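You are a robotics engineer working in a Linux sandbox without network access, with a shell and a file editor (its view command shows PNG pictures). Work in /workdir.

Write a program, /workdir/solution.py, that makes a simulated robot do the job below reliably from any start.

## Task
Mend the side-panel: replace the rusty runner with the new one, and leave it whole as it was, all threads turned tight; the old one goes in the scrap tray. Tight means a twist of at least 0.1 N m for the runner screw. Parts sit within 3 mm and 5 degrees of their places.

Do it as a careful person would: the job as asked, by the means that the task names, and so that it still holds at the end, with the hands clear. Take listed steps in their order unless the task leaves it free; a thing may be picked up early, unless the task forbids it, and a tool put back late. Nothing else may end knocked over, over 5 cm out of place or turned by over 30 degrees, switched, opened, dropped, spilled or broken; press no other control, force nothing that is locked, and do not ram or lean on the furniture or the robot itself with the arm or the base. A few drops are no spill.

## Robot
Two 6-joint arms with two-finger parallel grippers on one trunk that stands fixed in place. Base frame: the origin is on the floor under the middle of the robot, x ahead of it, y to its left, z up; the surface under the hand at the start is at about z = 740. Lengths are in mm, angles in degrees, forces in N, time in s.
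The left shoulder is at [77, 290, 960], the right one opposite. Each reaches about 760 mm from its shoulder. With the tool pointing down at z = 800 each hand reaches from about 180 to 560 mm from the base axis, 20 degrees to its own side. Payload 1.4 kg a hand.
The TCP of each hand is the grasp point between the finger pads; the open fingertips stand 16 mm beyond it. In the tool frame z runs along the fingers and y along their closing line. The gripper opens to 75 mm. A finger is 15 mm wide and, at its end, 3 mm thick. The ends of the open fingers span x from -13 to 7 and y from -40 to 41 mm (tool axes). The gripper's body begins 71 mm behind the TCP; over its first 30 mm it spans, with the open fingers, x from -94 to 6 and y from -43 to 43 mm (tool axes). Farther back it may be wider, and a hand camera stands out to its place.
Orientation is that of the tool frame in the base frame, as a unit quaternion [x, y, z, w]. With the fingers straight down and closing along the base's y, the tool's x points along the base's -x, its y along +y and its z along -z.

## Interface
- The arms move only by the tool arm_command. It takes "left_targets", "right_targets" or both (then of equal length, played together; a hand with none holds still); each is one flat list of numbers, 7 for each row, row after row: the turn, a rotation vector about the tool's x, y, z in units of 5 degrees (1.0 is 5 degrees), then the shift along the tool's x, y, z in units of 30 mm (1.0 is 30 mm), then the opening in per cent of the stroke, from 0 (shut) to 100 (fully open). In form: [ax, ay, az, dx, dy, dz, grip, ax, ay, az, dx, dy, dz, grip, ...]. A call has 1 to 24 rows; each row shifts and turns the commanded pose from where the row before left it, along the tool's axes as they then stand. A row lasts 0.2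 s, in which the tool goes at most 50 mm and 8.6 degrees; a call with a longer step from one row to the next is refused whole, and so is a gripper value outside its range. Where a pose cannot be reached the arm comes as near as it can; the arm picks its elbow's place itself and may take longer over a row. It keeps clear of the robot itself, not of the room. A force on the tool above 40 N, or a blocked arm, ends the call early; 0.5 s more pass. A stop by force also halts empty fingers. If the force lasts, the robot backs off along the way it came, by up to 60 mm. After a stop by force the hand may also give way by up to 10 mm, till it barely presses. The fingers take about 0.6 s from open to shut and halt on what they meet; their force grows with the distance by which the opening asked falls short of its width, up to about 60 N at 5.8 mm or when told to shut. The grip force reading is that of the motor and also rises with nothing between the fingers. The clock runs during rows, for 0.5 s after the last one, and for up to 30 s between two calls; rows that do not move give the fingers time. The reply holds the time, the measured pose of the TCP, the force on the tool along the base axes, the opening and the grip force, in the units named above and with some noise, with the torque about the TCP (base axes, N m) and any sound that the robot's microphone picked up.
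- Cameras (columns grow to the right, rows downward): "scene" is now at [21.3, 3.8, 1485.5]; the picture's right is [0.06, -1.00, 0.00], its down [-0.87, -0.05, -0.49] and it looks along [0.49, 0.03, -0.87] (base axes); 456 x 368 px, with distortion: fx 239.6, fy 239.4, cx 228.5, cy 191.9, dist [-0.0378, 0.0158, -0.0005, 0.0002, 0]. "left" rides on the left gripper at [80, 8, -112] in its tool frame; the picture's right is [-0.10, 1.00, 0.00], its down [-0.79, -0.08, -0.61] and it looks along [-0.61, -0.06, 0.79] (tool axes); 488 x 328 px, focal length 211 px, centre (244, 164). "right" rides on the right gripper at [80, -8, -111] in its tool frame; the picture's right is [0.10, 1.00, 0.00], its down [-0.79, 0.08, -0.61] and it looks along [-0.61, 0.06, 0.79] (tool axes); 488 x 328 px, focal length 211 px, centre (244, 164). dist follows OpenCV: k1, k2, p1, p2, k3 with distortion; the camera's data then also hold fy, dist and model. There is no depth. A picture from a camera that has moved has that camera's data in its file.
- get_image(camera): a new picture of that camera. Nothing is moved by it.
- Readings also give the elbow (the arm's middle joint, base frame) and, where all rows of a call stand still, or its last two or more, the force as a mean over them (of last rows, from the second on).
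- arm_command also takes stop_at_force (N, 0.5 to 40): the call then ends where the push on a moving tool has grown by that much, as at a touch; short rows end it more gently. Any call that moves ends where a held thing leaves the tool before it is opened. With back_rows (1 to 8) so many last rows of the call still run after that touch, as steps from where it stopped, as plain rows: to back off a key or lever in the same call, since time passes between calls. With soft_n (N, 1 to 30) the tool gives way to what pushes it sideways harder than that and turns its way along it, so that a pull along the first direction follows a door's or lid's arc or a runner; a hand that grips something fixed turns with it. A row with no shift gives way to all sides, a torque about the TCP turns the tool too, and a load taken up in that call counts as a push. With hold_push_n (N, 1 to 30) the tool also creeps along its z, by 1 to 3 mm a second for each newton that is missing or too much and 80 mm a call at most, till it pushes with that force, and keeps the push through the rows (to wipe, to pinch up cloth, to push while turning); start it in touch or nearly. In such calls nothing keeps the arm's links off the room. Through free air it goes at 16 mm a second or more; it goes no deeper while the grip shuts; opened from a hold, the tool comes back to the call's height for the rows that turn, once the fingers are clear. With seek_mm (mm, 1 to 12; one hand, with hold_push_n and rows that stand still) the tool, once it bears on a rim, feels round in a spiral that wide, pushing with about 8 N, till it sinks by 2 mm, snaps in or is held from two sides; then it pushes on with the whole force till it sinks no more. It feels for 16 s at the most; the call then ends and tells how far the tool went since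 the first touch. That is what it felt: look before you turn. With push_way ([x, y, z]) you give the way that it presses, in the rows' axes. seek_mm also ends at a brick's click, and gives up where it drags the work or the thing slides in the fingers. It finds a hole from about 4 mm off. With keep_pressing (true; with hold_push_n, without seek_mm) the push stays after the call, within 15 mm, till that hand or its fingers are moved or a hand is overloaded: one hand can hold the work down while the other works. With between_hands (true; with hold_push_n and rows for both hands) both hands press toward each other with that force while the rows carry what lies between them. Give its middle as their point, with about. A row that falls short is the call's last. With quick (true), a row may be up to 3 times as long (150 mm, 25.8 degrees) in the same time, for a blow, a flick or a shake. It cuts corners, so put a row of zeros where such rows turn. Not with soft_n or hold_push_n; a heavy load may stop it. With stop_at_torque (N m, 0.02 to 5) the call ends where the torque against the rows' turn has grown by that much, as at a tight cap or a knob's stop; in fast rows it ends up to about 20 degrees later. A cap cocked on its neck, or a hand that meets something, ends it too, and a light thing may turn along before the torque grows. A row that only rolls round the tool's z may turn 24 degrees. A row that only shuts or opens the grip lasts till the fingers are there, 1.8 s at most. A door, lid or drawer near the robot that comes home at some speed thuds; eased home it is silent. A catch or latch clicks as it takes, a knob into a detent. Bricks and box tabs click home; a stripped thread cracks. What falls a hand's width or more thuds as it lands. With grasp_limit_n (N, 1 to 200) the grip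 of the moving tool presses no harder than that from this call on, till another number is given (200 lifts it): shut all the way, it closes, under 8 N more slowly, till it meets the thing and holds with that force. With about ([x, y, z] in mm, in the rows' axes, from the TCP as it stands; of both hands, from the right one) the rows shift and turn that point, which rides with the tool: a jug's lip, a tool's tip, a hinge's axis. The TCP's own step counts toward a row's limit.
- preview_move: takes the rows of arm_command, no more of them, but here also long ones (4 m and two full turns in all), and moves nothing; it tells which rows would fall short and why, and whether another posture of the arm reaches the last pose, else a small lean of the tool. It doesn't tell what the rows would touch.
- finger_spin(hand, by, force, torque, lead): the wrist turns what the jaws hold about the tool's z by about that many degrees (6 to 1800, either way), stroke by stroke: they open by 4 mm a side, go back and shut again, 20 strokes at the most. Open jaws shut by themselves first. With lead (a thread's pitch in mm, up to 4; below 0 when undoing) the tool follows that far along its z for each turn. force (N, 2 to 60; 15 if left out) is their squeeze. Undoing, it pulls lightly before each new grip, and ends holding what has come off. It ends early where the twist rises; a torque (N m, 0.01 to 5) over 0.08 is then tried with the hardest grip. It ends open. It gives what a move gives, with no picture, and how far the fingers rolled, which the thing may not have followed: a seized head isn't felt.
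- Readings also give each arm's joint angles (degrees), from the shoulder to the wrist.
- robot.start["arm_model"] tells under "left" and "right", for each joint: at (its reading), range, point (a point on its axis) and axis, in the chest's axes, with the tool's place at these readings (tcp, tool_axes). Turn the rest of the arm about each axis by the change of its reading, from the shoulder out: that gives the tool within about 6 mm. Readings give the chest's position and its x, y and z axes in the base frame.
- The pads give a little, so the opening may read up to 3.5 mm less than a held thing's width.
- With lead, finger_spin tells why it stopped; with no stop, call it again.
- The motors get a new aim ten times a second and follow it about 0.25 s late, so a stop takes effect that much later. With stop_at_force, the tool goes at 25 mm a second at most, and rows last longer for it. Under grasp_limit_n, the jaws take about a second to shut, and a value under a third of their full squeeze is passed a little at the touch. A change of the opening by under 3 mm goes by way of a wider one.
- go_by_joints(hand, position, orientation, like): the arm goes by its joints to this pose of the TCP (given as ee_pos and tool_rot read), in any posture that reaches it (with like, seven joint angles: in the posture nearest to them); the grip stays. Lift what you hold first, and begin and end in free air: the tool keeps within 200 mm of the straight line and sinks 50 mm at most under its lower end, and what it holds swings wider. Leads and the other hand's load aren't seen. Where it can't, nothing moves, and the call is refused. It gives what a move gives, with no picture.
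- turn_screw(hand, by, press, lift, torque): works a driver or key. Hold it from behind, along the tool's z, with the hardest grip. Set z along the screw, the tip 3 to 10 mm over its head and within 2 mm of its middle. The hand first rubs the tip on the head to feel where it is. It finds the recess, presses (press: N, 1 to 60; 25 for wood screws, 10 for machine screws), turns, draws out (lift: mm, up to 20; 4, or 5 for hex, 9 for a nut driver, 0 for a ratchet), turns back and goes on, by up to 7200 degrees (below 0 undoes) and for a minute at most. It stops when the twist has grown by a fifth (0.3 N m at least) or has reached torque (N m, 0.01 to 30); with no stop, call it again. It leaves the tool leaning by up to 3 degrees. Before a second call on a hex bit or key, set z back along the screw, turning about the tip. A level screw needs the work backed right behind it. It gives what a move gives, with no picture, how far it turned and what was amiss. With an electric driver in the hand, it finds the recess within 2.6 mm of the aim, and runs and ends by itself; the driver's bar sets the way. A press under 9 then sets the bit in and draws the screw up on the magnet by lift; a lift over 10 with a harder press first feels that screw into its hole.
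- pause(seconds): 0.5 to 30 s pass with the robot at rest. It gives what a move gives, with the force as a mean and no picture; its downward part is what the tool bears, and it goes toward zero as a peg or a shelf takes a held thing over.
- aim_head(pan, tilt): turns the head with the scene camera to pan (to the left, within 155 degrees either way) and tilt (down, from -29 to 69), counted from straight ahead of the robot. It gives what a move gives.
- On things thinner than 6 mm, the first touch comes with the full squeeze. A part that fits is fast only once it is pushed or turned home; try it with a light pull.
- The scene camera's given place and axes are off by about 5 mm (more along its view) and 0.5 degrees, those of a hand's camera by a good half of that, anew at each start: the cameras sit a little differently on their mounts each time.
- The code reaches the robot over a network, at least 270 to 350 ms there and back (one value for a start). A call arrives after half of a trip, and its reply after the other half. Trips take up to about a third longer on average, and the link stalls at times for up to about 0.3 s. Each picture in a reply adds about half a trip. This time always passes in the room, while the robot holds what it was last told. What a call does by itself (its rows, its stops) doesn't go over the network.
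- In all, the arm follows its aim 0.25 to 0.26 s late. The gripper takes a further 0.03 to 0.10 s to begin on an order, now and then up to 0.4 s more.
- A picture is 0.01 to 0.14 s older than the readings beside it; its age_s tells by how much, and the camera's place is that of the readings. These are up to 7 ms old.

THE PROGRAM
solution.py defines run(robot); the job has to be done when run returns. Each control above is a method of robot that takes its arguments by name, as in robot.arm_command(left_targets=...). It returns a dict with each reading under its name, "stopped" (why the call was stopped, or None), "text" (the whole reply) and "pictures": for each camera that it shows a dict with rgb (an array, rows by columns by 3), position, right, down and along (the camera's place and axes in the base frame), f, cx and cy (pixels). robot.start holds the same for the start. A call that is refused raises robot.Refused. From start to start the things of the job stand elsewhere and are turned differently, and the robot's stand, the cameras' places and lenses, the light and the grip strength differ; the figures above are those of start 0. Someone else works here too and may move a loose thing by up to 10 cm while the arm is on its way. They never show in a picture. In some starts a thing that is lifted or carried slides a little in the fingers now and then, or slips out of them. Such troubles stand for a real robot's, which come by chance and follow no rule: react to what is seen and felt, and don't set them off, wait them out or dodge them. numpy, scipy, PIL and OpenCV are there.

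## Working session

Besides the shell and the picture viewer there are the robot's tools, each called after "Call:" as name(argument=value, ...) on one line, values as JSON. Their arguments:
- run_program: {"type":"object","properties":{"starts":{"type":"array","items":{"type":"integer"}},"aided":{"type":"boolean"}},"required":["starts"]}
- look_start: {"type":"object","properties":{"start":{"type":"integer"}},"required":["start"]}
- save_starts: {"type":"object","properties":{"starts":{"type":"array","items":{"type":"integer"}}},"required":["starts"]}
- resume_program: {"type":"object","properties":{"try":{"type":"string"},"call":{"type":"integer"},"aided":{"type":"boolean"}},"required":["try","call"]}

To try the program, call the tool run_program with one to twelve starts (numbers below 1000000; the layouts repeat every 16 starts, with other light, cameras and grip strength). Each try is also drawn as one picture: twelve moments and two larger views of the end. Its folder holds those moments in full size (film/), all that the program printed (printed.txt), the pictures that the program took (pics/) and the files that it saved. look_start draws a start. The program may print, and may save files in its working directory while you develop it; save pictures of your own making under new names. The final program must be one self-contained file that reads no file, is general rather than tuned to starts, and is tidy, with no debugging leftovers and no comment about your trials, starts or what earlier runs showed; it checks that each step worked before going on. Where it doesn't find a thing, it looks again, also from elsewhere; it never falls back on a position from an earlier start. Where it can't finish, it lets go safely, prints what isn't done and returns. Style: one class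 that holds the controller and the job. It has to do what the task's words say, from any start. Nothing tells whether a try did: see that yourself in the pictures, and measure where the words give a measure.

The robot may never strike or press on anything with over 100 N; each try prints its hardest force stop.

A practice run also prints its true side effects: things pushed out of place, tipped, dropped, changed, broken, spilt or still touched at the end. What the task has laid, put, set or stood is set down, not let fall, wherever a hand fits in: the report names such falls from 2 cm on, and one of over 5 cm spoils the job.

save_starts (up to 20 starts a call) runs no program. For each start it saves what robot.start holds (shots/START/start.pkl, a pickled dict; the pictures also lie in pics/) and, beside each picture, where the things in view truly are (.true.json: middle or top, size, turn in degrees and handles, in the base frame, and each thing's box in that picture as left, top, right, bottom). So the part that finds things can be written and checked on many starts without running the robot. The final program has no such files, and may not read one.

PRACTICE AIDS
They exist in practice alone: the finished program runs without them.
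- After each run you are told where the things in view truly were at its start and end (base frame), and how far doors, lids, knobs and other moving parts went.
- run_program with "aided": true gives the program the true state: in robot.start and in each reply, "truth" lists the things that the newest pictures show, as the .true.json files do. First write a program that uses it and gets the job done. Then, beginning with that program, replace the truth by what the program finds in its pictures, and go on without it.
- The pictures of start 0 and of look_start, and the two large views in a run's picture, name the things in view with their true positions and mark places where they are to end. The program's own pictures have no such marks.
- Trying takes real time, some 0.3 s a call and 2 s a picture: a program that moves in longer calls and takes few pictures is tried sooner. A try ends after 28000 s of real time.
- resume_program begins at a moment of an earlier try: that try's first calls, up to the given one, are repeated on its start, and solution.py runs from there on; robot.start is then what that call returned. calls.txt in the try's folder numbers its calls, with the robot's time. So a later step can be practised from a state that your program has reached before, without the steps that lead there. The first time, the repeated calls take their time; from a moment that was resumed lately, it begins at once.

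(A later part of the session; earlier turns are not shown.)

```bash
cd /workdir; ls; ls src dev runs | head -150; wc -l src/*.py solution.py
```

```text
dev
pics
runs
shots
solution.py
src
start0
tools
view
dev:
an1.py
an10.py
an11.py
an12.py
an13.py
an14.py
an15.py
an16.py
an2.py
an3.py
an4.py
an5.py
an6.py
an7.py
an8.py
an9.py
base.py
base2.py
cal.py
e1.py
e10.py
e11.py
e12.py
e13.py
e14.py
e15.py
e16.py
e17.py
e2.py
e3.py
e4.py
e5.py
e6.py
e7.py
e8.py
e9.py
find1.py
find2.py
find3.py
find4.py
fing.py
kin.py
mk.sh
plan1.py
plan2.py
reach.py
rect.py
replay.py
rs.sh
rv.py
src_020
tail.py
track.py
v1.py
v2.py
v3.py
vutil.py
vw.py

runs:
002_start1
003_start1
004_start0
005_start0
006_start0
006_start2
007_start0
008_start0
009_start0
009_start1
009_start2
010_start0
011_start0
012_start0
013_start0
014_start0
015_start18
015_start20
015_start22
015_start23
015_start24
015_start25
015_start26
015_start29
015_start30
015_start31
016_start0
017_start32
017_start33
017_start37
017_start42
018_start32
019_start32
020_start32
021_start51
021_start53
021_start54
021_start56
021_start57
021_start58
021_start61
021_start62
022_start56
022_start57
022_start58
022_start62

src:
a_head.py
b_arm.py
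c_vision.py
d_move.py
e_find.py
f_screws.py
g_runners.py
h_job.py
   209 src/a_head.py
   174 src/b_arm.py
   177 src/c_vision.py
   140 src/d_move.py
   103 src/e_find.py
   182 src/f_screws.py
   176 src/g_runners.py
    19 src/h_job.py
  1289 solution.py
  2469 total
```

```bash
cd /workdir; cat src/a_head.py src/b_arm.py
```

```text
"""Mend the side-panel: swap its rusty runner for the new one.

The screws are turned with the fingertips and wait in the screw stand meanwhile.
Places are given in the jig's frame (origin on the table under the panel's middle,
y along the panel); the hand cameras keep each arm's model true to that frame.
"""
from itertools import product

import cv2
import numpy as np
from scipy.spatial.transform import Rotation

HANDS = ("left", "right")
JOINTS = [0, 1, 3, 4, 5, 6]
PLAY = np.array([0.12, 0.12, 0.15, 0.22, 0.25, 0.3])     # degrees
DRIFT = 0.006
TABLE_Z = 740.0
BOARD = 27.3                    # heights over the table
FLOOR = BOARD + 1.3
RIM = BOARD + 1.5               # of the pocket in which a runner sits
STAND = 19.3
SEAT = np.array([-25.0, 0.0, BOARD])
SCREW_YS = (-85.0, 10.0, 105.0)
PANEL_HOLES = [(SEAT[0], y, FLOOR) for y in SCREW_YS]
STAND_HOLES = [(x, 224.9, STAND) for x in (-35.0, 0.0, 35.0)]
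SLOTS = ((55, 7.5), (-22, 3.8), (-50, 7.5))     # along a runner: middle and half length
SHANK = 10.6
PROUD = 4.3                     # how far a screw stands out of the stand
TURNS = 6                       # from tight to the thread's end, 1 mm each
TIGHT = 0.1                     # N m
CORNER = np.array([6.0, 0, 16])  # the fingertips' lowest corner, in the tool's frame
HAND_BALLS = np.array([(-60, 0, -85, 60), (80, 0, -112, 35), (-43, 0, -180, 55), (0, 0, -10, 45)])
CRUISE = 75.0                   # height of the fingertips on their way

# Looks: log brightness and log red-to-blue, counted from the table's.
TABLE, PINE, OAK, RAIL = (0, 0), (0.45, 0.35), (0.15, 0.75), (0.35, 0.55)
RUST, STEEL, BLACK, PAINT = (-0.45, 0.65), (0.3, -0.12), (-0.9, 0), (-0.55, 0.1)
SHINE = (0.4, -0.05)
MIRROR = (np.nan, -0.1)         # bare steel may show any brightness

# Stencils for the view from above. Each part is a sum of (cue, x0, x1, y0, y1, weight); the parts multiply.
GRID = np.dstack([*np.mgrid[-600:601:4, -600:601:4], np.zeros((301, 301))])
JIG_STENCIL = [[("warm", -85, 85, -172, 172, 2), ("warm", -120, 120, -200, 200, -2), ("warm", -60, 60, 208, 240, 0.3),
                ("dark", -45, -5, -125, 125, 0.4), ("dark", 5, 45, -125, 125, -0.4)]]
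TRAY_STENCIL = [[("red", -50, 50, -145, 145, 2), ("red", -76, 76, -172, 172, -2)]]
DRIVER_STENCIL = [[("blue", -64, 64, -20, 20, 1.5), ("blue", -96, 96, -60, 60, -1.5)]]
RUNNER_STENCIL = [[("edge", -24, -16, -124, 124, 1.5), ("edge", 16, 24, -124, 124, 1.5), ("edge", -40, 40, -160, 160, -3),
                   ("dark", -16, 16, -100, 124, -0.5), ("warm", -16, 16, -124, 124, -1)],
                  [("dark", -12, 12, -122, -110, 1.5), ("dark", -32, 32, -148, -84, -1.5),
                   ("light", -60, 60, -170, -130, -1)]]


def frame(rot=None, pos=(0, 0, 0)):
    pose = np.eye(4)
    pose[:3, :3], pose[:3, 3] = np.eye(3) if rot is None else rot, pos
    return pose


def spin(degrees):
    """Rotation matrix of a rotation vector in degrees."""
    return cv2.Rodrigues(np.radians(np.asarray(degrees, float)))[0]


def flat(x, y, z=0.0, yaw=0.0):
    return frame(spin([0, 0, yaw]), (x, y, z))


def nudge(step):
    """Pose of a shift in mm and a rotation vector in degrees; apart() undoes it."""
    return frame(spin(step[3:]), step[:3])


def apart(pose):
    return np.r_[pose[:3, 3], Rotation.from_matrix(pose[:3, :3]).as_rotvec(degrees=True)]


def inv(pose):
    return frame(pose[:3, :3].T, -pose[:3, :3].T @ pose[:3, 3])


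def carry(pose, points):
    return np.asarray(points, float) @ pose[:3, :3].T + pose[:3, 3]


def wrap(degrees):
    return (degrees + 180) % 360 - 180


def yaw_of(pose):
    return np.degrees(np.arctan2(pose[1, 0], pose[0, 0]))


def pointing(azimuth, lean):
    """Tool axes with the fingers down, leaning toward the azimuth, the camera behind them."""
    return spin([0, 0, azimuth]) @ spin([0, -lean, 0]) @ np.diag([-1.0, 1.0, -1.0])


def spread_of(*deviations):
    return np.diag(np.square(deviations, dtype=float))


def placed(rot, point, at):
    """The tool's pose with these axes that brings its own point to a place."""
    return frame(rot, np.asarray(at, float) - rot @ point)


def pinch_point(lean, out=0.0):
    """The point of the tool, level with the fingertips' lowest corner, for a screw whose head is so far above."""
    angle = np.radians(lean)
    back = min(6, (1.2 + out / 2) / np.tan(angle))
    return CORNER + back * np.array([-np.cos(angle), 0, np.sin(angle)])


def raised(pose, height):
    return flat(0, 0, height) @ pose


def level(pose, height):
    return flat(*pose[:2, 3], height, yaw_of(pose))


def box(x0, x1, y0, y1, z0, z1, look, at=(0, 0, 0)):
    return np.r_[np.minimum((x0, y0, z0), (x1, y1, z1)) + at,
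                 np.maximum((x0, y0, z0), (x1, y1, z1)) + at, look]


def jig_boxes():
    boxes = [box(-85, 85, -172, 172, 1, 8.8, PINE), box(-63, 63, -150, 150, 8.8, BOARD, OAK),
             box(33, 63, -150, 150, BOARD, 42, RAIL), box(-61.8, 61.8, 206.7, 243.1, 1, STAND, RAIL),
             box(-36.5, -13.5, -138.7, -129.3, BOARD, BOARD + 0.1, PAINT)]
    for end in (-1, 1):
        boxes.append(box(-85, 85, 150 * end, 172 * end, 8.8, 20.2, PINE))
        boxes += [box(63 * s, 85 * s, 110 * end, 150 * end, 8.8, 20.2, PINE) for s in (-1, 1)]
    return boxes


def runner_boxes(look, at=(0, 0, 0)):
    """A runner about the middle of its underside, with its stop toward -y."""
    wide, high = (22.1, 10.8) if look is RUST else (22.5, 12.4)
    boxes = [box(-wide, wide, -125, 125, 0, 1.3, look, at), box(-13.4, 13.4, -123.4, -108.4, 1.3, 10, BLACK, at)]
    boxes += [box(-2.1, 2.1, y - half, y + half, 1.3, 1.4, BLACK, at) for y, half in SLOTS]
    for side in (-1, 1):
        boxes.append(box(20.9 * side, wide * side, -125, 125, 1.3, high, look, at))
        if look is RUST:
            boxes.append(box(17.5 * side, 20.8 * side, 28, 96, 8.7, 9.6, SHINE, at))
    return boxes


def runner_solids(pose):
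    """The corners of a runner in short lengths."""
    return [carry(pose, [(x, y + end, z) for x in (-23, 23) for end in (0, 50) for z in (0, 13)])
            for y in range(-125, 125, 50)]


def shape(boxes, rings=(), ground=TABLE, either=False):
    """Points along the edges of boxes and of level rings (x, y, z, radius, contrast inward).

    With either, an edge may be lighter on either side.
    """
    boxes, rows = np.array(boxes), []
    for low, high in zip(boxes[:, :3], boxes[:, 3:6]):
        for axis in range(3):
            length = high[axis] - low[axis]
            if length < 4:
                continue
            mark = high[2] - low[2] < 0.5
            count = max(2, int(length / (2 if mark else 5)))
            for first in (low, high):
                for second in (high,) if mark else (low, high):
                    points = np.zeros((count, 8))
                    points[:, axis] = low[axis] + length * (np.arange(count) + 0.75) / (count + 0.5)
                    one, other = [k for k in range(3) if k != axis]
                    points[:, one], points[:, other], points[:, 3 + axis] = first[one], second[other], 1
                    rows.append(points)
    for x, y, z, radius, *contrast in rings:
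        for angle in np.arange(10) * np.pi / 5:
            c, s = np.cos(angle), np.sin(angle)
            rows.append([[x + radius * c, y + radius * s, z, -s, c, 0, *contrast]])
    rows = np.concatenate(rows)
    rows = rows[np.unique(rows[:, :6].round(1), axis=0, return_index=True)[1]]
    return {"boxes": boxes, "points": rows[:, :3], "along": rows[:, 3:6], "contrast": rows[:, 6:],
            "ground": ground, "either": either}


def fingertips(gap):
    """The outline of both fingers as a hand's camera sees it, in the tool's frame."""
    lines = [((6.4, 2.3, 14), (7.4, 5.8, -10), 1), ((7.4, 6.9, -15), (8.4, 14.1, -35), 1),
             ((-9.3, 0, 10), (-26.6, 0, -14), -1)]
    rows = []
    for side in (-1, 1):
        for *ends, sign in lines:
            start, end = (np.array(ends) + (0, gap / 2, 0)) * (1, side, 1)
            along = (end - start) / np.linalg.norm(end - start)
            rows += [[*point, *along, side * sign, 0] for point in np.linspace(start, end, 12)]
    rows = np.array(rows)
    return {"boxes": np.array([box(0, 1, 0, 1, 900, 901, TABLE)]), "ground": TABLE, "either": False,
            "points": rows[:, :3], "along": rows[:, 3:6], "contrast": rows[:, 6:]}


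RUSTY = shape(runner_boxes(RUST), ground=OAK)
NEW_ON_TABLE = shape(runner_boxes(STEEL), either=True)
NEW_ON_PANEL = shape(runner_boxes(MIRROR), ground=OAK)


class Failed(Exception):
    """A step did not work and cannot be made good."""


class Mender:
    def __init__(self, robot):
        self.robot = robot
        self.now = dict(robot.start)
        self.random = np.random.default_rng(1)
        self.chain = {hand: self.read_chain(robot.start["arm_model"][hand]) for hand in HANDS}
        self.aim = {hand: self.reading(hand) for hand in HANDS}
        self.grip = {hand: self.gap(hand) for hand in HANDS}
        # Estimated: the jig's place, and each arm's joint offsets, joint play, overall bias and camera mount.
        names = ("offset", "play", "bias", "mount")
        self.part = {hand: {name: slice(4 + 24 * k + 6 * n, 10 + 24 * k + 6 * n) for n, name in enumerate(names)}
                     for k, hand in enumerate(HANDS)}
        arm = np.r_[1.0, 1.3, 1.0, 3.5, 1.8, 1.8, PLAY, 14, 8, 8, 0.7, 1.3, 1.0, 2.2, 3.0, 3.0, 0.3, 0.3, 0.3]
        self.state, self.spread = np.zeros(52), np.diag(np.r_[6.0, 6.0, 1.0, 0.5, arm, arm] ** 2)
        self.seen_at = {hand: self.joints(hand) for hand in HANDS}
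        self.mount = {}
        self.on_panel = runner_boxes(RUST, SEAT)
        self.screws = {hole: 0.0 for hole in PANEL_HOLES}     # how high each stands out of its hole
        self.lag = {hand: np.zeros(6) for hand in HANDS}
        self.rested = dict(self.seen_at)     # where each arm's lag was last felt
        self.hidden = []                # solids on the jig that the fixture leaves out
        self.held = {}                  # a carried runner's pose in the tool's frame
        self.head = self.now["head pan, tilt"]
        self.from_base = self.driver = None

    # ------------------------------------------------------------------ the arms' models

    def read_chain(self, model):
        chest = frame(np.array(self.now["chest axes"], float).T, self.now["chest position"])
        axes = np.array(model["axis"], float)[JOINTS] @ chest[:3, :3].T
        tool = frame(Rotation.from_matrix(np.array(model["tool_axes"]).T).as_matrix(), model["tcp"])
        return {"at": np.array(model["at"])[JOINTS], "range": np.array(model["range"])[JOINTS], "tool": chest @ tool,
                "point": carry(chest, model["point"])[JOINTS], "axis": axes / np.linalg.norm(axes, axis=1)[:, None]}

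    def forward(self, hand, angles):
        """The tool's pose in the base frame, and its shift and turn for a degree of each joint."""
        chain, pose, points, axes = self.chain[hand], np.eye(4), [], []
        for point, axis, angle in zip(chain["point"], chain["axis"], angles - chain["at"]):
            points.append(carry(pose, point))
            axes.append(pose[:3, :3] @ axis)
            turn = spin(axis * angle)
            pose = pose @ frame(turn, point - turn @ point)
        pose = pose @ chain["tool"]
        return pose, np.c_[np.radians(np.cross(axes, pose[:3, 3] - points)), axes].T

    def inverse(self, hand, pose, angles):
        """Joint angles for a pose in the base frame, and by how many mm they miss it."""
        low, high = self.chain[hand]["range"].T
        weight = np.array([1, 1, 1, 3.5, 3.5, 3.5])
        for _ in range(40):
            here, rates = self.forward(hand, angles)
            miss = weight * np.r_[pose[:3, 3] - here[:3, 3], apart(pose @ inv(here))[3:]]
            rates = weight[:, None] * rates
            change = np.linalg.solve(rates.T @ rates + 0.03 * np.eye(6), rates.T @ miss)
            moved = np.clip(angles + change * min(1, 25 / (np.abs(change).max() + 1e-9)), low - 8, high + 8)
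            if np.abs(moved - angles).max() < 0.002:
                break
            angles = moved
        return angles, np.linalg.norm(miss)

    def reading(self, hand):
        return frame(Rotation.from_quat(self.now[hand + "_tool_rot"]).as_matrix(), self.now[hand + "_ee_pos"])

    def joints(self, hand):
        return self.inverse(hand, self.reading(hand), np.array(self.now[hand + "_joint angles"])[JOINTS])[0]

    def gap(self, hand):
        return self.now[hand + "_finger_gap"]

    def force(self, hand):
        return self.now[hand + "_ft_force"]

    def jig(self, state):
        return flat(state[0], state[1], TABLE_Z + state[2], state[3])

    def slack(self, hand, state):
        return state[self.part[hand]["offset"]] + state[self.part[hand]["play"]]

    def tool_at(self, hand, angles, state):
        """Where the tool truly is, in the jig's frame, when the joints read these angles."""
        pose, bias = self.forward(hand, angles + self.slack(hand, state))[0], state[self.part[hand]["bias"]]
        return inv(self.jig(state)) @ frame(spin(bias[3:]) @ pose[:3, :3], pose[:3, 3] + bias[:3])

    def angles_for(self, hand, pose, angles):
        """What the joints read when the tool truly has this pose in the jig's frame, and the miss in mm."""
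        pose, bias = self.jig(self.state) @ pose, self.state[self.part[hand]["bias"]]
        slack = self.slack(hand, self.state)
        angles, miss = self.inverse(hand, frame(spin(-bias[3:]) @ pose[:3, :3], pose[:3, 3] - bias[:3]), angles + slack)
        return angles - slack, miss

    def tool(self, hand):
        return self.tool_at(hand, self.joints(hand), self.state)

    def lens(self, hand, state):
        """The hand camera's pose in the tool's frame."""
        return self.mount[hand] @ nudge(state[self.part[hand]["mount"]])

    def age(self, hand):
        """The farther an arm has moved since its last picture, the less that picture tells."""
        angles, part = self.joints(hand), self.part[hand]
        way = np.abs(angles - self.seen_at[hand])
        self.seen_at[hand] = angles
        keep = np.ones(len(self.state))
        keep[part["play"]] = np.exp(-0.05 - way / 2 - way.max() / 30)
        self.state *= keep
        self.spread *= np.outer(keep, keep)
        self.spread[part["play"], part["play"]] += np.diag(PLAY ** 2 * (1 - keep[part["play"]] ** 2))
        self.spread[part["offset"], part["offset"]] += np.eye(6) * DRIFT ** 2 * way.max()

    def expect(self, predict):
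        """A pose that follows from the state, and its nudge for a unit of each of the state's parts."""
        pose = predict(self.state)
        units = 1e-3 * np.eye(len(self.state))
        return pose, 1e3 * np.array([apart(predict(self.state + unit) @ inv(pose)) for unit in units]).T

    def learn(self, predict, rates, pose, spread):
        """Takes in that the predicted pose is this one, now known within this spread."""
        before = rates @ self.spread @ rates.T
        gain = self.spread @ rates.T @ np.linalg.inv(before)
        for _ in range(4):
            self.state = self.state + gain @ apart(pose @ inv(predict(self.state)))
        self.spread = self.spread - gain @ (before - spread) @ gain.T
        self.spread = (self.spread + self.spread.T) / 2

    def fixture(self):
        """The jig, the stand and the panel with what is on them now."""
        rings = [(x, y, z + out + 2.7, 5.3, 0.3, -0.5) for (x, y, z), out in self.screws.items()]
        rings += [(*hole, 2.6, -1, -0.3) for hole in STAND_HOLES if hole not in self.screws]
        return shape(jig_boxes() + self.on_panel, rings)

    def find_mount(self, hand, picture):
        """Learns from the open fingers' outline how the hand's camera sits; tells whether they showed."""
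        view = self.prepare(picture)
        self.mount[hand] = inv(self.reading(hand)) @ view["given"]

        def predict(state):
            return self.lens(hand, state)

        camera, rates = self.expect(predict)
        step, after, good, _ = self.fit(view, fingertips(self.gap(hand)), camera, rates @ self.spread @ rates.T)
        if good > 40:
            self.learn(predict, rates, nudge(step) @ camera, after)
        return good > 40

    def take_in(self, hand, picture):
        """Corrects the arm's model by the jig's edges in a hand's picture; tells how many of them fit."""
        view = self.prepare(picture)
        self.age(hand)
        angles, to_lens = self.joints(hand), inv(self.lens(hand, self.state))
        view = self.masked(view, [carry(to_lens, solid) for solid in self.hand_solids(self.gap(hand))])

        def predict(state):
            return self.tool_at(hand, angles, state) @ self.lens(hand, state)

        camera, rates = self.expect(predict)
        hidden = [carry(inv(camera), solid) for solid in self.hidden]
        if hand in self.held:
            hidden += runner_solids(to_lens @ self.held[hand])
        rest = self.masked(view, hidden)
        body, play, known = self.fixture(), self.part[hand]["play"], self.spread
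        for widen in (0, 0.7, 2):
            self.spread = known.copy()
            self.spread[play, play] += widen ** 2 * np.eye(6)
            step, after, good, shown = self.fit(rest, body, camera, rates @ self.spread @ rates.T)
            view["found"] = good > 25 and good > 0.42 * shown
            if view["found"] or shown < 25:
                break
        if view["found"]:
            self.learn(predict, rates, nudge(step) @ camera, after)
        else:
            self.spread = known
        view["camera"], view["score"] = predict(self.state), (good, shown, widen)
        view["step"] = (nudge(step) @ camera @ to_lens)[:3, 3] - (camera @ to_lens)[:3, 3]
        return view
```

```bash
cd /workdir; cat src/c_vision.py src/d_move.py
```

```text
    # ------------------------------------------------------------------ pictures

    @staticmethod
    def project(view, camera, points):
        seen = (np.asarray(points, float) - camera[:3, 3]) @ camera[:3, :3]
        return seen[..., :2] / np.maximum(seen[..., 2:], 1) * view["f"] + view["centre"]

    @staticmethod
    def sample(image, pixels):
        pixels = np.float32(pixels - 0.5)
        return cv2.remap(image, pixels[..., 0], pixels[..., 1], cv2.INTER_LINEAR)

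    @staticmethod
    def slopes(view, blur):
        """Slopes of brightness and warmth, scaled so that a step reads about its height."""
        if blur not in view["slopes"]:
            free = np.float32(~view["mask"])[..., None]
            looks = cv2.GaussianBlur(view["looks"] * free, (0, 0), blur)
            looks /= cv2.GaussianBlur(free, (0, 0), blur)[..., None] + 1e-4
            both = [cv2.Sobel(looks, cv2.CV_32F, k, 1 - k, ksize=1) for k in (1, 0)]
            inner = cv2.erode(free, np.ones((3, 3)), borderValue=0)[..., None]
            view["slopes"][blur] = np.dstack(both) * inner * np.float32(1.25 * np.hypot(blur, 0.9))
        return view["slopes"][blur]

    @staticmethod
    def cast(body, eye, targets):
        """Where rays first meet a body (1 is at the target), and how it looks there."""
        rays = targets - eye + 1e-9
        low, high = ((body["boxes"][:, None, k:k + 3] - eye) / rays for k in (0, 3))
        enter = np.minimum(low, high)
        reach = np.where((enter.max(2) < np.maximum(low, high).min(2)) & (enter.max(2) > 0), enter.max(2), np.inf)
        first, each = reach.argmin(0), np.arange(len(rays))
        looks = body["boxes"][first, 6:] - np.outer(enter[first, each].argmax(1) < 2, (0.45, 0))
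        reach = reach[first, each]
        return reach, np.where(np.isfinite(reach)[:, None], looks, body["ground"])

    def edges(self, view, body, camera):
        """The edge points that should show, their normals in the picture and their contrast."""
        eye, points, along = camera[:3, 3], body["points"], body["along"]
        depth = (points - eye) @ camera[:3, 2]
        across = np.cross(along, points - eye)
        across *= (1.2 * depth / view["f"] / np.linalg.norm(across, axis=1))[:, None]
        sides = np.array([self.cast(body, eye, points + across * side)[1] for side in (1, -1)])
        sides = np.nan_to_num(np.where(np.isnan(sides) & (sides[::-1] > -0.8), sides[::-1], sides))
        contrast = sides[0] - sides[1]
        contrast = np.where(body["contrast"].any(1)[:, None], body["contrast"], contrast)
        size = np.linalg.norm(contrast, axis=1)
        keep = (size > 0.2) & (depth > 30) & ((1 - self.cast(body, eye, points)[0]) * depth < 0.3)
        points, along, across = points[keep], along[keep], across[keep]
        pixels = self.project(view, camera, points)
        normals = (self.project(view, camera, points + along) - pixels) @ [[0, 1], [-1, 0]]
        normals *= np.sign(((self.project(view, camera, points + across) - pixels) * normals).sum(1))[:, None]
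        normals /= np.linalg.norm(normals, axis=1)[:, None] + 1e-9
        return points, normals, contrast[keep] / size[keep, None]

    @staticmethod
    def strength(slopes, normals, contrast, either):
        """From 0 to 1: how well the slopes agree with an edge of this direction and contrast."""
        dx, dy = (slopes[..., k] * contrast[..., 0] + slopes[..., k + 1] * contrast[..., 1] for k in (0, 2))
        step = dx * normals[..., 0] + dy * normals[..., 1]
        step = np.abs(step) if either else step
        return step, np.maximum(step - np.abs(dx * normals[..., 1] - dy * normals[..., 0]), 0)

    def pixel_rates(self, view, camera, points, normals):
        """Pixels that each edge point moves along its normal for each unit of a nudge of the camera."""
        seen = (points - camera[:3, 3]) @ camera[:3, :3]
        depth = seen[:, 2:]
        rate = np.c_[normals / depth, -(normals * seen[:, :2]).sum(1)[:, None] / depth ** 2] @ camera[:3, :3].T
        return -view["f"] * np.c_[rate, np.radians(np.cross(points, rate))]

    def in_sight(self, view, pixels):
        return self.sample(view["clear"], pixels[None])[0] > 0.99

    def search(self, view, body, camera, spread, count=500):
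        """Coarse to fine random search for the nudges of the camera under which the body fits best."""
        points, normals, contrast = self.edges(view, body, camera)
        values, axes = np.linalg.eigh(spread)
        root = axes * np.sqrt(np.maximum(values, 0))
        near = np.all(np.abs(self.project(view, camera, points) - view["centre"]) < view["centre"] + 20, axis=1)
        if near.sum() < 20:
            return [np.zeros(6)]
        pick = self.random.permutation(np.flatnonzero(near))[:300]
        points, normals, contrast = points[pick], normals[pick], contrast[pick]
        width = np.sqrt(((self.pixel_rates(view, camera, points, normals) @ root) ** 2).sum(1).mean())
        best, scale = np.zeros((1, 6)), 1.4
        while True:
            tries = np.r_[best, best[self.random.integers(len(best), size=count)]
                          + scale * self.random.normal(size=(count, 6))]
            steps = tries @ root.T
            turns = Rotation.from_rotvec(steps[:, 3:], degrees=True).as_matrix()
            pixels = self.project(view, camera, (points - steps[:, None, :3]) @ turns)
            blur = 2.0 ** np.clip(round(np.log2(width * scale / 3)), 0, 3)
            fit = self.strength(self.sample(self.slopes(view, blur), pixels), normals, contrast, body["either"])[1]
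            score = (fit / (fit + 0.15)).sum(1) - 0.5 * (tries ** 2).sum(1)
            best = tries[np.argsort(-score)[:25]]
            if width * scale < 1.2:
                return best[[0, 3, 12]] @ root.T
            scale *= 0.68

    def refine(self, view, body, camera, spread, step):
        """Draws the edges onto the picture: the nudge, its spread, and the points that fit and show."""
        slopes, know = self.slopes(view, 0.7), np.linalg.inv(spread + 1e-6 * np.eye(6))
        for reach in (3.5, 2.5, 2, 1.5, 1.5):
            moved = nudge(step) @ camera
            points, normals, contrast = self.edges(view, body, moved)
            pixels = self.project(view, moved, points)
            shown = self.in_sight(view, pixels) if len(points) else np.zeros(0, bool)
            if shown.sum() < 15:
                return step, spread, 0.0, 1
            points, normals, contrast, pixels = (a[shown] for a in (points, normals, contrast, pixels))
            offsets, each = np.arange(-reach - 1, reach + 1.1, 0.5), np.arange(len(points))
            rise, fit = self.strength(self.sample(slopes, pixels[:, None] + offsets[:, None] * normals[:, None]),
                                      normals[:, None], contrast[:, None], body["either"])
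            peak = (rise[:, 2:-2] >= rise[:, 1:-3]) & (rise[:, 2:-2] > rise[:, 3:-1])
            fit = peak * (fit / (fit + 0.08))[:, 2:-2]
            at = (fit * np.exp(-(offsets[2:-2] / reach) ** 2)).argmax(1)
            around = at[:, None] + np.arange(5)
            hump = np.maximum(rise[each[:, None], around] - 0.6 * rise[each, at + 2][:, None], 0) + 1e-9
            miss, fit = (hump * offsets[around]).sum(1) / hump.sum(1), fit[each, at]
            rates, change = self.pixel_rates(view, moved, points, normals), np.zeros(6)
            for _ in range(4):
                left = miss - rates @ change
                weight = 1.5 * fit ** 2 / (1 + (left / (0.3 * reach + 0.2)) ** 2) ** 2
                sure = rates.T @ (rates * weight[:, None]) + know
                change = np.linalg.solve(sure, rates.T @ (weight * miss) - know @ step)
            step = apart(nudge(change) @ nudge(step))
        return step, np.linalg.inv(sure), (fit * np.exp(-(left / 0.9) ** 2)).sum(), len(points)

    def fit(self, view, body, camera, spread):
        """Fits a body, from a camera pose in the body's frame that is known within this spread."""
        fits = [self.refine(view, body, camera, spread, step) for step in self.search(view, body, camera, spread)]
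        return max(fits, key=lambda found: found[2])

    def locate(self, view, body, guess, spread):
        """A body's pose in the jig's frame from a guess at it, or None if it isn't seen there."""
        camera = inv(guess) @ view["camera"]
        step, _, good, shown = self.fit(view, body, camera, spread)
        self.fit_score = good, shown
        return view["camera"] @ inv(nudge(step) @ camera) if good > max(20, 0.35 * shown) else None

    def prepare(self, picture):
        rgb = picture["rgb"]
        if "dist" in picture:
            lens = np.array([[picture["f"], 0, picture["cx"] - 0.5], [0, picture["fy"], picture["cy"] - 0.5], [0, 0, 1]])
            plain = lens.copy()
            plain[1, 1] = picture["f"]
            rgb = cv2.undistort(rgb, lens, np.asarray(picture["dist"], float), None, plain)
        colour = np.float32(rgb) + 25
        axes = Rotation.from_matrix(np.array([picture[k] for k in ("right", "down", "along")], float).T)
        view = {"rgb": rgb, "f": picture["f"], "centre": np.array([picture["cx"], picture["cy"]]),
                "looks": np.dstack([np.log(colour.mean(2)), np.log(colour[..., 0] / colour[..., 2])]),
                "given": frame(axes.as_matrix(), picture["position"])}
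        return self.masked(view, [])

    def masked(self, view, solids, margin=4):
        """The view less the outlines of these solids, each a set of corners in the camera's frame."""
        mask = np.uint8(view.get("mask", np.zeros(view["rgb"].shape[:2])))
        for corners in solids:
            if corners[:, 2].min() < 10:
                continue
            outline = cv2.convexHull(np.int32(self.project(view, np.eye(4), corners)))
            cv2.fillConvexPoly(mask, outline, 1)
            cv2.polylines(mask, [outline], True, 1, 2 * margin + 1)
        clear = cv2.erode(np.float32(mask == 0), np.ones((7, 7)), borderValue=0)
        return {**view, "mask": mask > 0, "clear": clear, "slopes": {}}

    @staticmethod
    def hand_solids(gap):
        """The fingers and the gripper's body, in the tool's frame."""
        def slab(x0, x1, inner, thick, z, side):
            return [(x, side * y, z) for x in (x0, x1) for y in (inner, inner + thick)]
        solids = [slab(-75, 8, -52, 104, -60, 1) + slab(-75, 8, -52, 104, -100, 1)]
        for side in (-1, 1):
            middle = slab(-28, 9, gap / 2, 9, -12, side)
            solids += [slab(-5, 7, gap / 2, 3, 17, side) + middle, middle + slab(-80, 11, gap / 2, 25, -58, side)]
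        return solids

    # ------------------------------------------------------------------ moving

    def call(self, name, **arguments):
        reply = getattr(self.robot, name)(**arguments)
        self.now.update(reply)
        return reply

    def look(self, hand):
        return self.take_in(hand, self.call("get_image", camera=hand)["pictures"][hand])

    def send(self, hand, path, **options):
        """Plays one row for each (pose as read, opening in mm); longer steps are split. Tells why it stopped."""
        rows, aim, scale = [], self.aim[hand], 3 if options.get("quick") else 1
        for pose, gap in path:
            step = apart(inv(aim) @ pose)
            count = int(np.ceil(max(np.linalg.norm(step[:3]) / 48, np.linalg.norm(step[3:]) / 8.4, 1e-3) / scale))
            for k in range(count):
                shift = spin(-step[3:] * k / count) @ step[:3] / count
                rows.append([*step[3:] / count / 5, *shift / 30, min(100.0, gap / 0.75)])
            aim = pose
        self.aim[hand], self.grip[hand] = path[-1]
        for first in range(0, len(rows), 24):
            numbers = [float(number) for row in rows[first:first + 24] for number in row]
            stopped = self.call("arm_command", **{hand + "_targets": numbers}, **options)["stopped"]
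            if stopped:
                self.aim[hand] = self.reading(hand)
                return stopped
        return None

    def follow(self, hand, poses, gap=None, lag=0, **options):
        """Sets the grip, then plays a row for each pose in the jig's frame, allowing for a lag of the joints."""
        angles, path = self.joints(hand), [] if gap is None else [(self.aim[hand], gap)]
        for pose in poses:
            angles = self.angles_for(hand, pose, angles)[0]
            path.append((self.forward(hand, angles - lag)[0], self.grip[hand] if gap is None else gap))
        return self.send(hand, path, **options)

    def squeeze(self, hand, gap):
        return self.send(hand, [(self.aim[hand], gap)])

    def bearing(self, hand, place):
        """The direction from the shoulder to a place in the jig's frame."""
        x, y, _ = place - carry(inv(self.jig(self.state)), self.chain[hand]["point"][0])
        return np.degrees(np.arctan2(y, x))

    def posture(self, hand, pose):
        """Joint angles for a pose, and how many degrees they keep from where the arm is not to be trusted."""
        side, bearing = (1 if hand == "right" else -1), self.bearing(hand, pose[:3, 3])
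        guess = np.array([side * (bearing + self.state[3]), 30, 80, 50, 90, side * wrap(bearing - yaw_of(pose) - 180)])
        angles, miss = self.angles_for(hand, pose, guess)
        low, high = self.chain[hand]["range"].T
        return angles, min(*(angles - low - 4), *(high - angles - 4), angles[2] - 42) - miss

    def room(self, pose, balls):
        """How far balls (x, y, z, radius) that ride with a pose keep from the electric driver and its block."""
        if self.driver is None:
            return np.inf
        points = carry(pose, balls[:, :3])
        width = np.where(points[:, 2] - balls[:, 3] < 75, 65, 25)
        return (np.linalg.norm(points[:, :2] - self.driver, axis=1) - balls[:, 3] - width).min()

    def ease(self, hand, poses):
        """The least margin, of the joints in degrees or of the hand from the driver in mm, at these poses."""
        return min(min(self.posture(hand, pose)[1], self.room(pose, HAND_BALLS)) for pose in poses)

    def route(self, hand, angles, poses):
        """Joint angles, a row apart, that lead evenly from these angles through the poses."""
        steps = []
        for pose in poses:
            goal = self.posture(hand, pose)[0]
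            way = [self.forward(hand, between)[0] for between in np.linspace(angles, goal, 7)]
            moves = np.array([apart(inv(one) @ other) for one, other in zip(way, way[1:])])
            rows = 6 * max(np.linalg.norm(moves[:, :3], axis=1).max() / 46, np.linalg.norm(moves[:, 3:], axis=1).max() / 8)
            steps += list(np.linspace(angles, goal, int(rows) + 2)[1:])
            angles = goal
        return steps

    def travel(self, hand, poses, gap=None):
        gap = self.grip[hand] if gap is None else gap
        steps = self.route(hand, self.joints(hand), poses)
        if self.send(hand, [(self.forward(hand, angles)[0], gap) for angles in steps]):
            raise Failed(f"the {hand} arm was stopped on its way")

    def lifted(self, hand, height=CRUISE):
        """The tool's pose straight above where it is, with the fingertips at least this high."""
        pose = self.tool(hand)
        return raised(pose, max(0, height - carry(pose, CORNER)[2]))

    def park(self, hand):
        side = 1 if hand == "left" else -1
        rest = inv(self.jig(self.state)) @ frame(pointing(25 * side, 10), (230, 420 * side, TABLE_Z + 220))
        if np.linalg.norm(self.tool(hand)[:3, 3] - rest[:3, 3]) > 60:
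            self.travel(hand, [self.lifted(hand, 110), rest])

    def go_over(self, hand, pose, gap=None):
        """Clears the other arm away and brings this one to cruising height over a pose."""
        self.park(HANDS[hand == "left"])
        over = raised(pose, max(0, CRUISE - carry(pose, CORNER)[2]))
        far = np.linalg.norm(over[:2, 3] - self.tool(hand)[:2, 3]) > 220
        self.travel(hand, [self.lifted(hand)] + [raised(over, 30)] * int(far) + [over], gap)

    def trailing(self, hand):
        """By how many degrees each joint is off its command."""
        angles = self.joints(hand)
        return angles - self.inverse(hand, self.aim[hand], angles)[0]

    def approach(self, hand, pose, via=()):
        """Comes down to a pose with each joint turning its own way, so that friction always leaves the same lag."""
        start = self.joints(hand)
        steps = self.route(hand, start, via)
        goal = self.angles_for(hand, pose, steps[-1] if via else start)[0]
        rise = self.angles_for(hand, raised(pose, 30), goal)[0] - goal
        upward = np.where(self.forward(hand, goal)[1][2] < -1, -1, 1)
        swing = np.where(np.abs(rise) > 0.4, np.sign(rise), upward) * np.maximum(2.8 - np.abs(rise), 0)
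        way = [(0, 22), (0.5, 34), (1, 36), (1, 34), (0.5, 28), (0, 19), (0, 11), (0, 5), (0, 0)][2 * bool(via):]
        steps += [self.angles_for(hand, raised(pose, height), goal)[0] + share * swing for share, height in way]
        if self.send(hand, [(self.forward(hand, angles - self.lag[hand])[0], self.grip[hand]) for angles in steps]):
            return
        if self.force(hand)[2] < 4:
            anew = np.abs(goal - self.rested[hand]).max() > 6
            self.lag[hand] = self.lag[hand] + (1 if anew else 0.6) * (self.trailing(hand) - self.lag[hand])
            self.rested[hand] = goal
        else:
            self.lag[hand] = self.lag[hand] - rise / 6
        self.say("   lag", self.trailing(hand), apart(inv(pose) @ self.tool(hand)))

    def settle(self, hand, pose, points, tolerance, tries=5):
        """Hovers until these points of the tool are where this pose has them; tells by how much they miss."""
        for _ in range(tries):
            self.approach(hand, pose)
            miss = np.linalg.norm((carry(self.tool(hand), points) - carry(pose, points)) * (1, 1, 0.4), axis=-1).max()
            if miss < tolerance:
                break
        self.say("  settled", _ + 1, round(miss, 2))
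        return miss

    def sink(self, hand, pose, depth, **options):
        """Goes on slowly downward from a pose that was settled at."""
        depths = np.linspace(0, depth, int(np.ceil(abs(depth) / 4)) + 1)[1:]
        return self.follow(hand, [raised(pose, -down) for down in depths], lag=self.lag[hand], **options)
```

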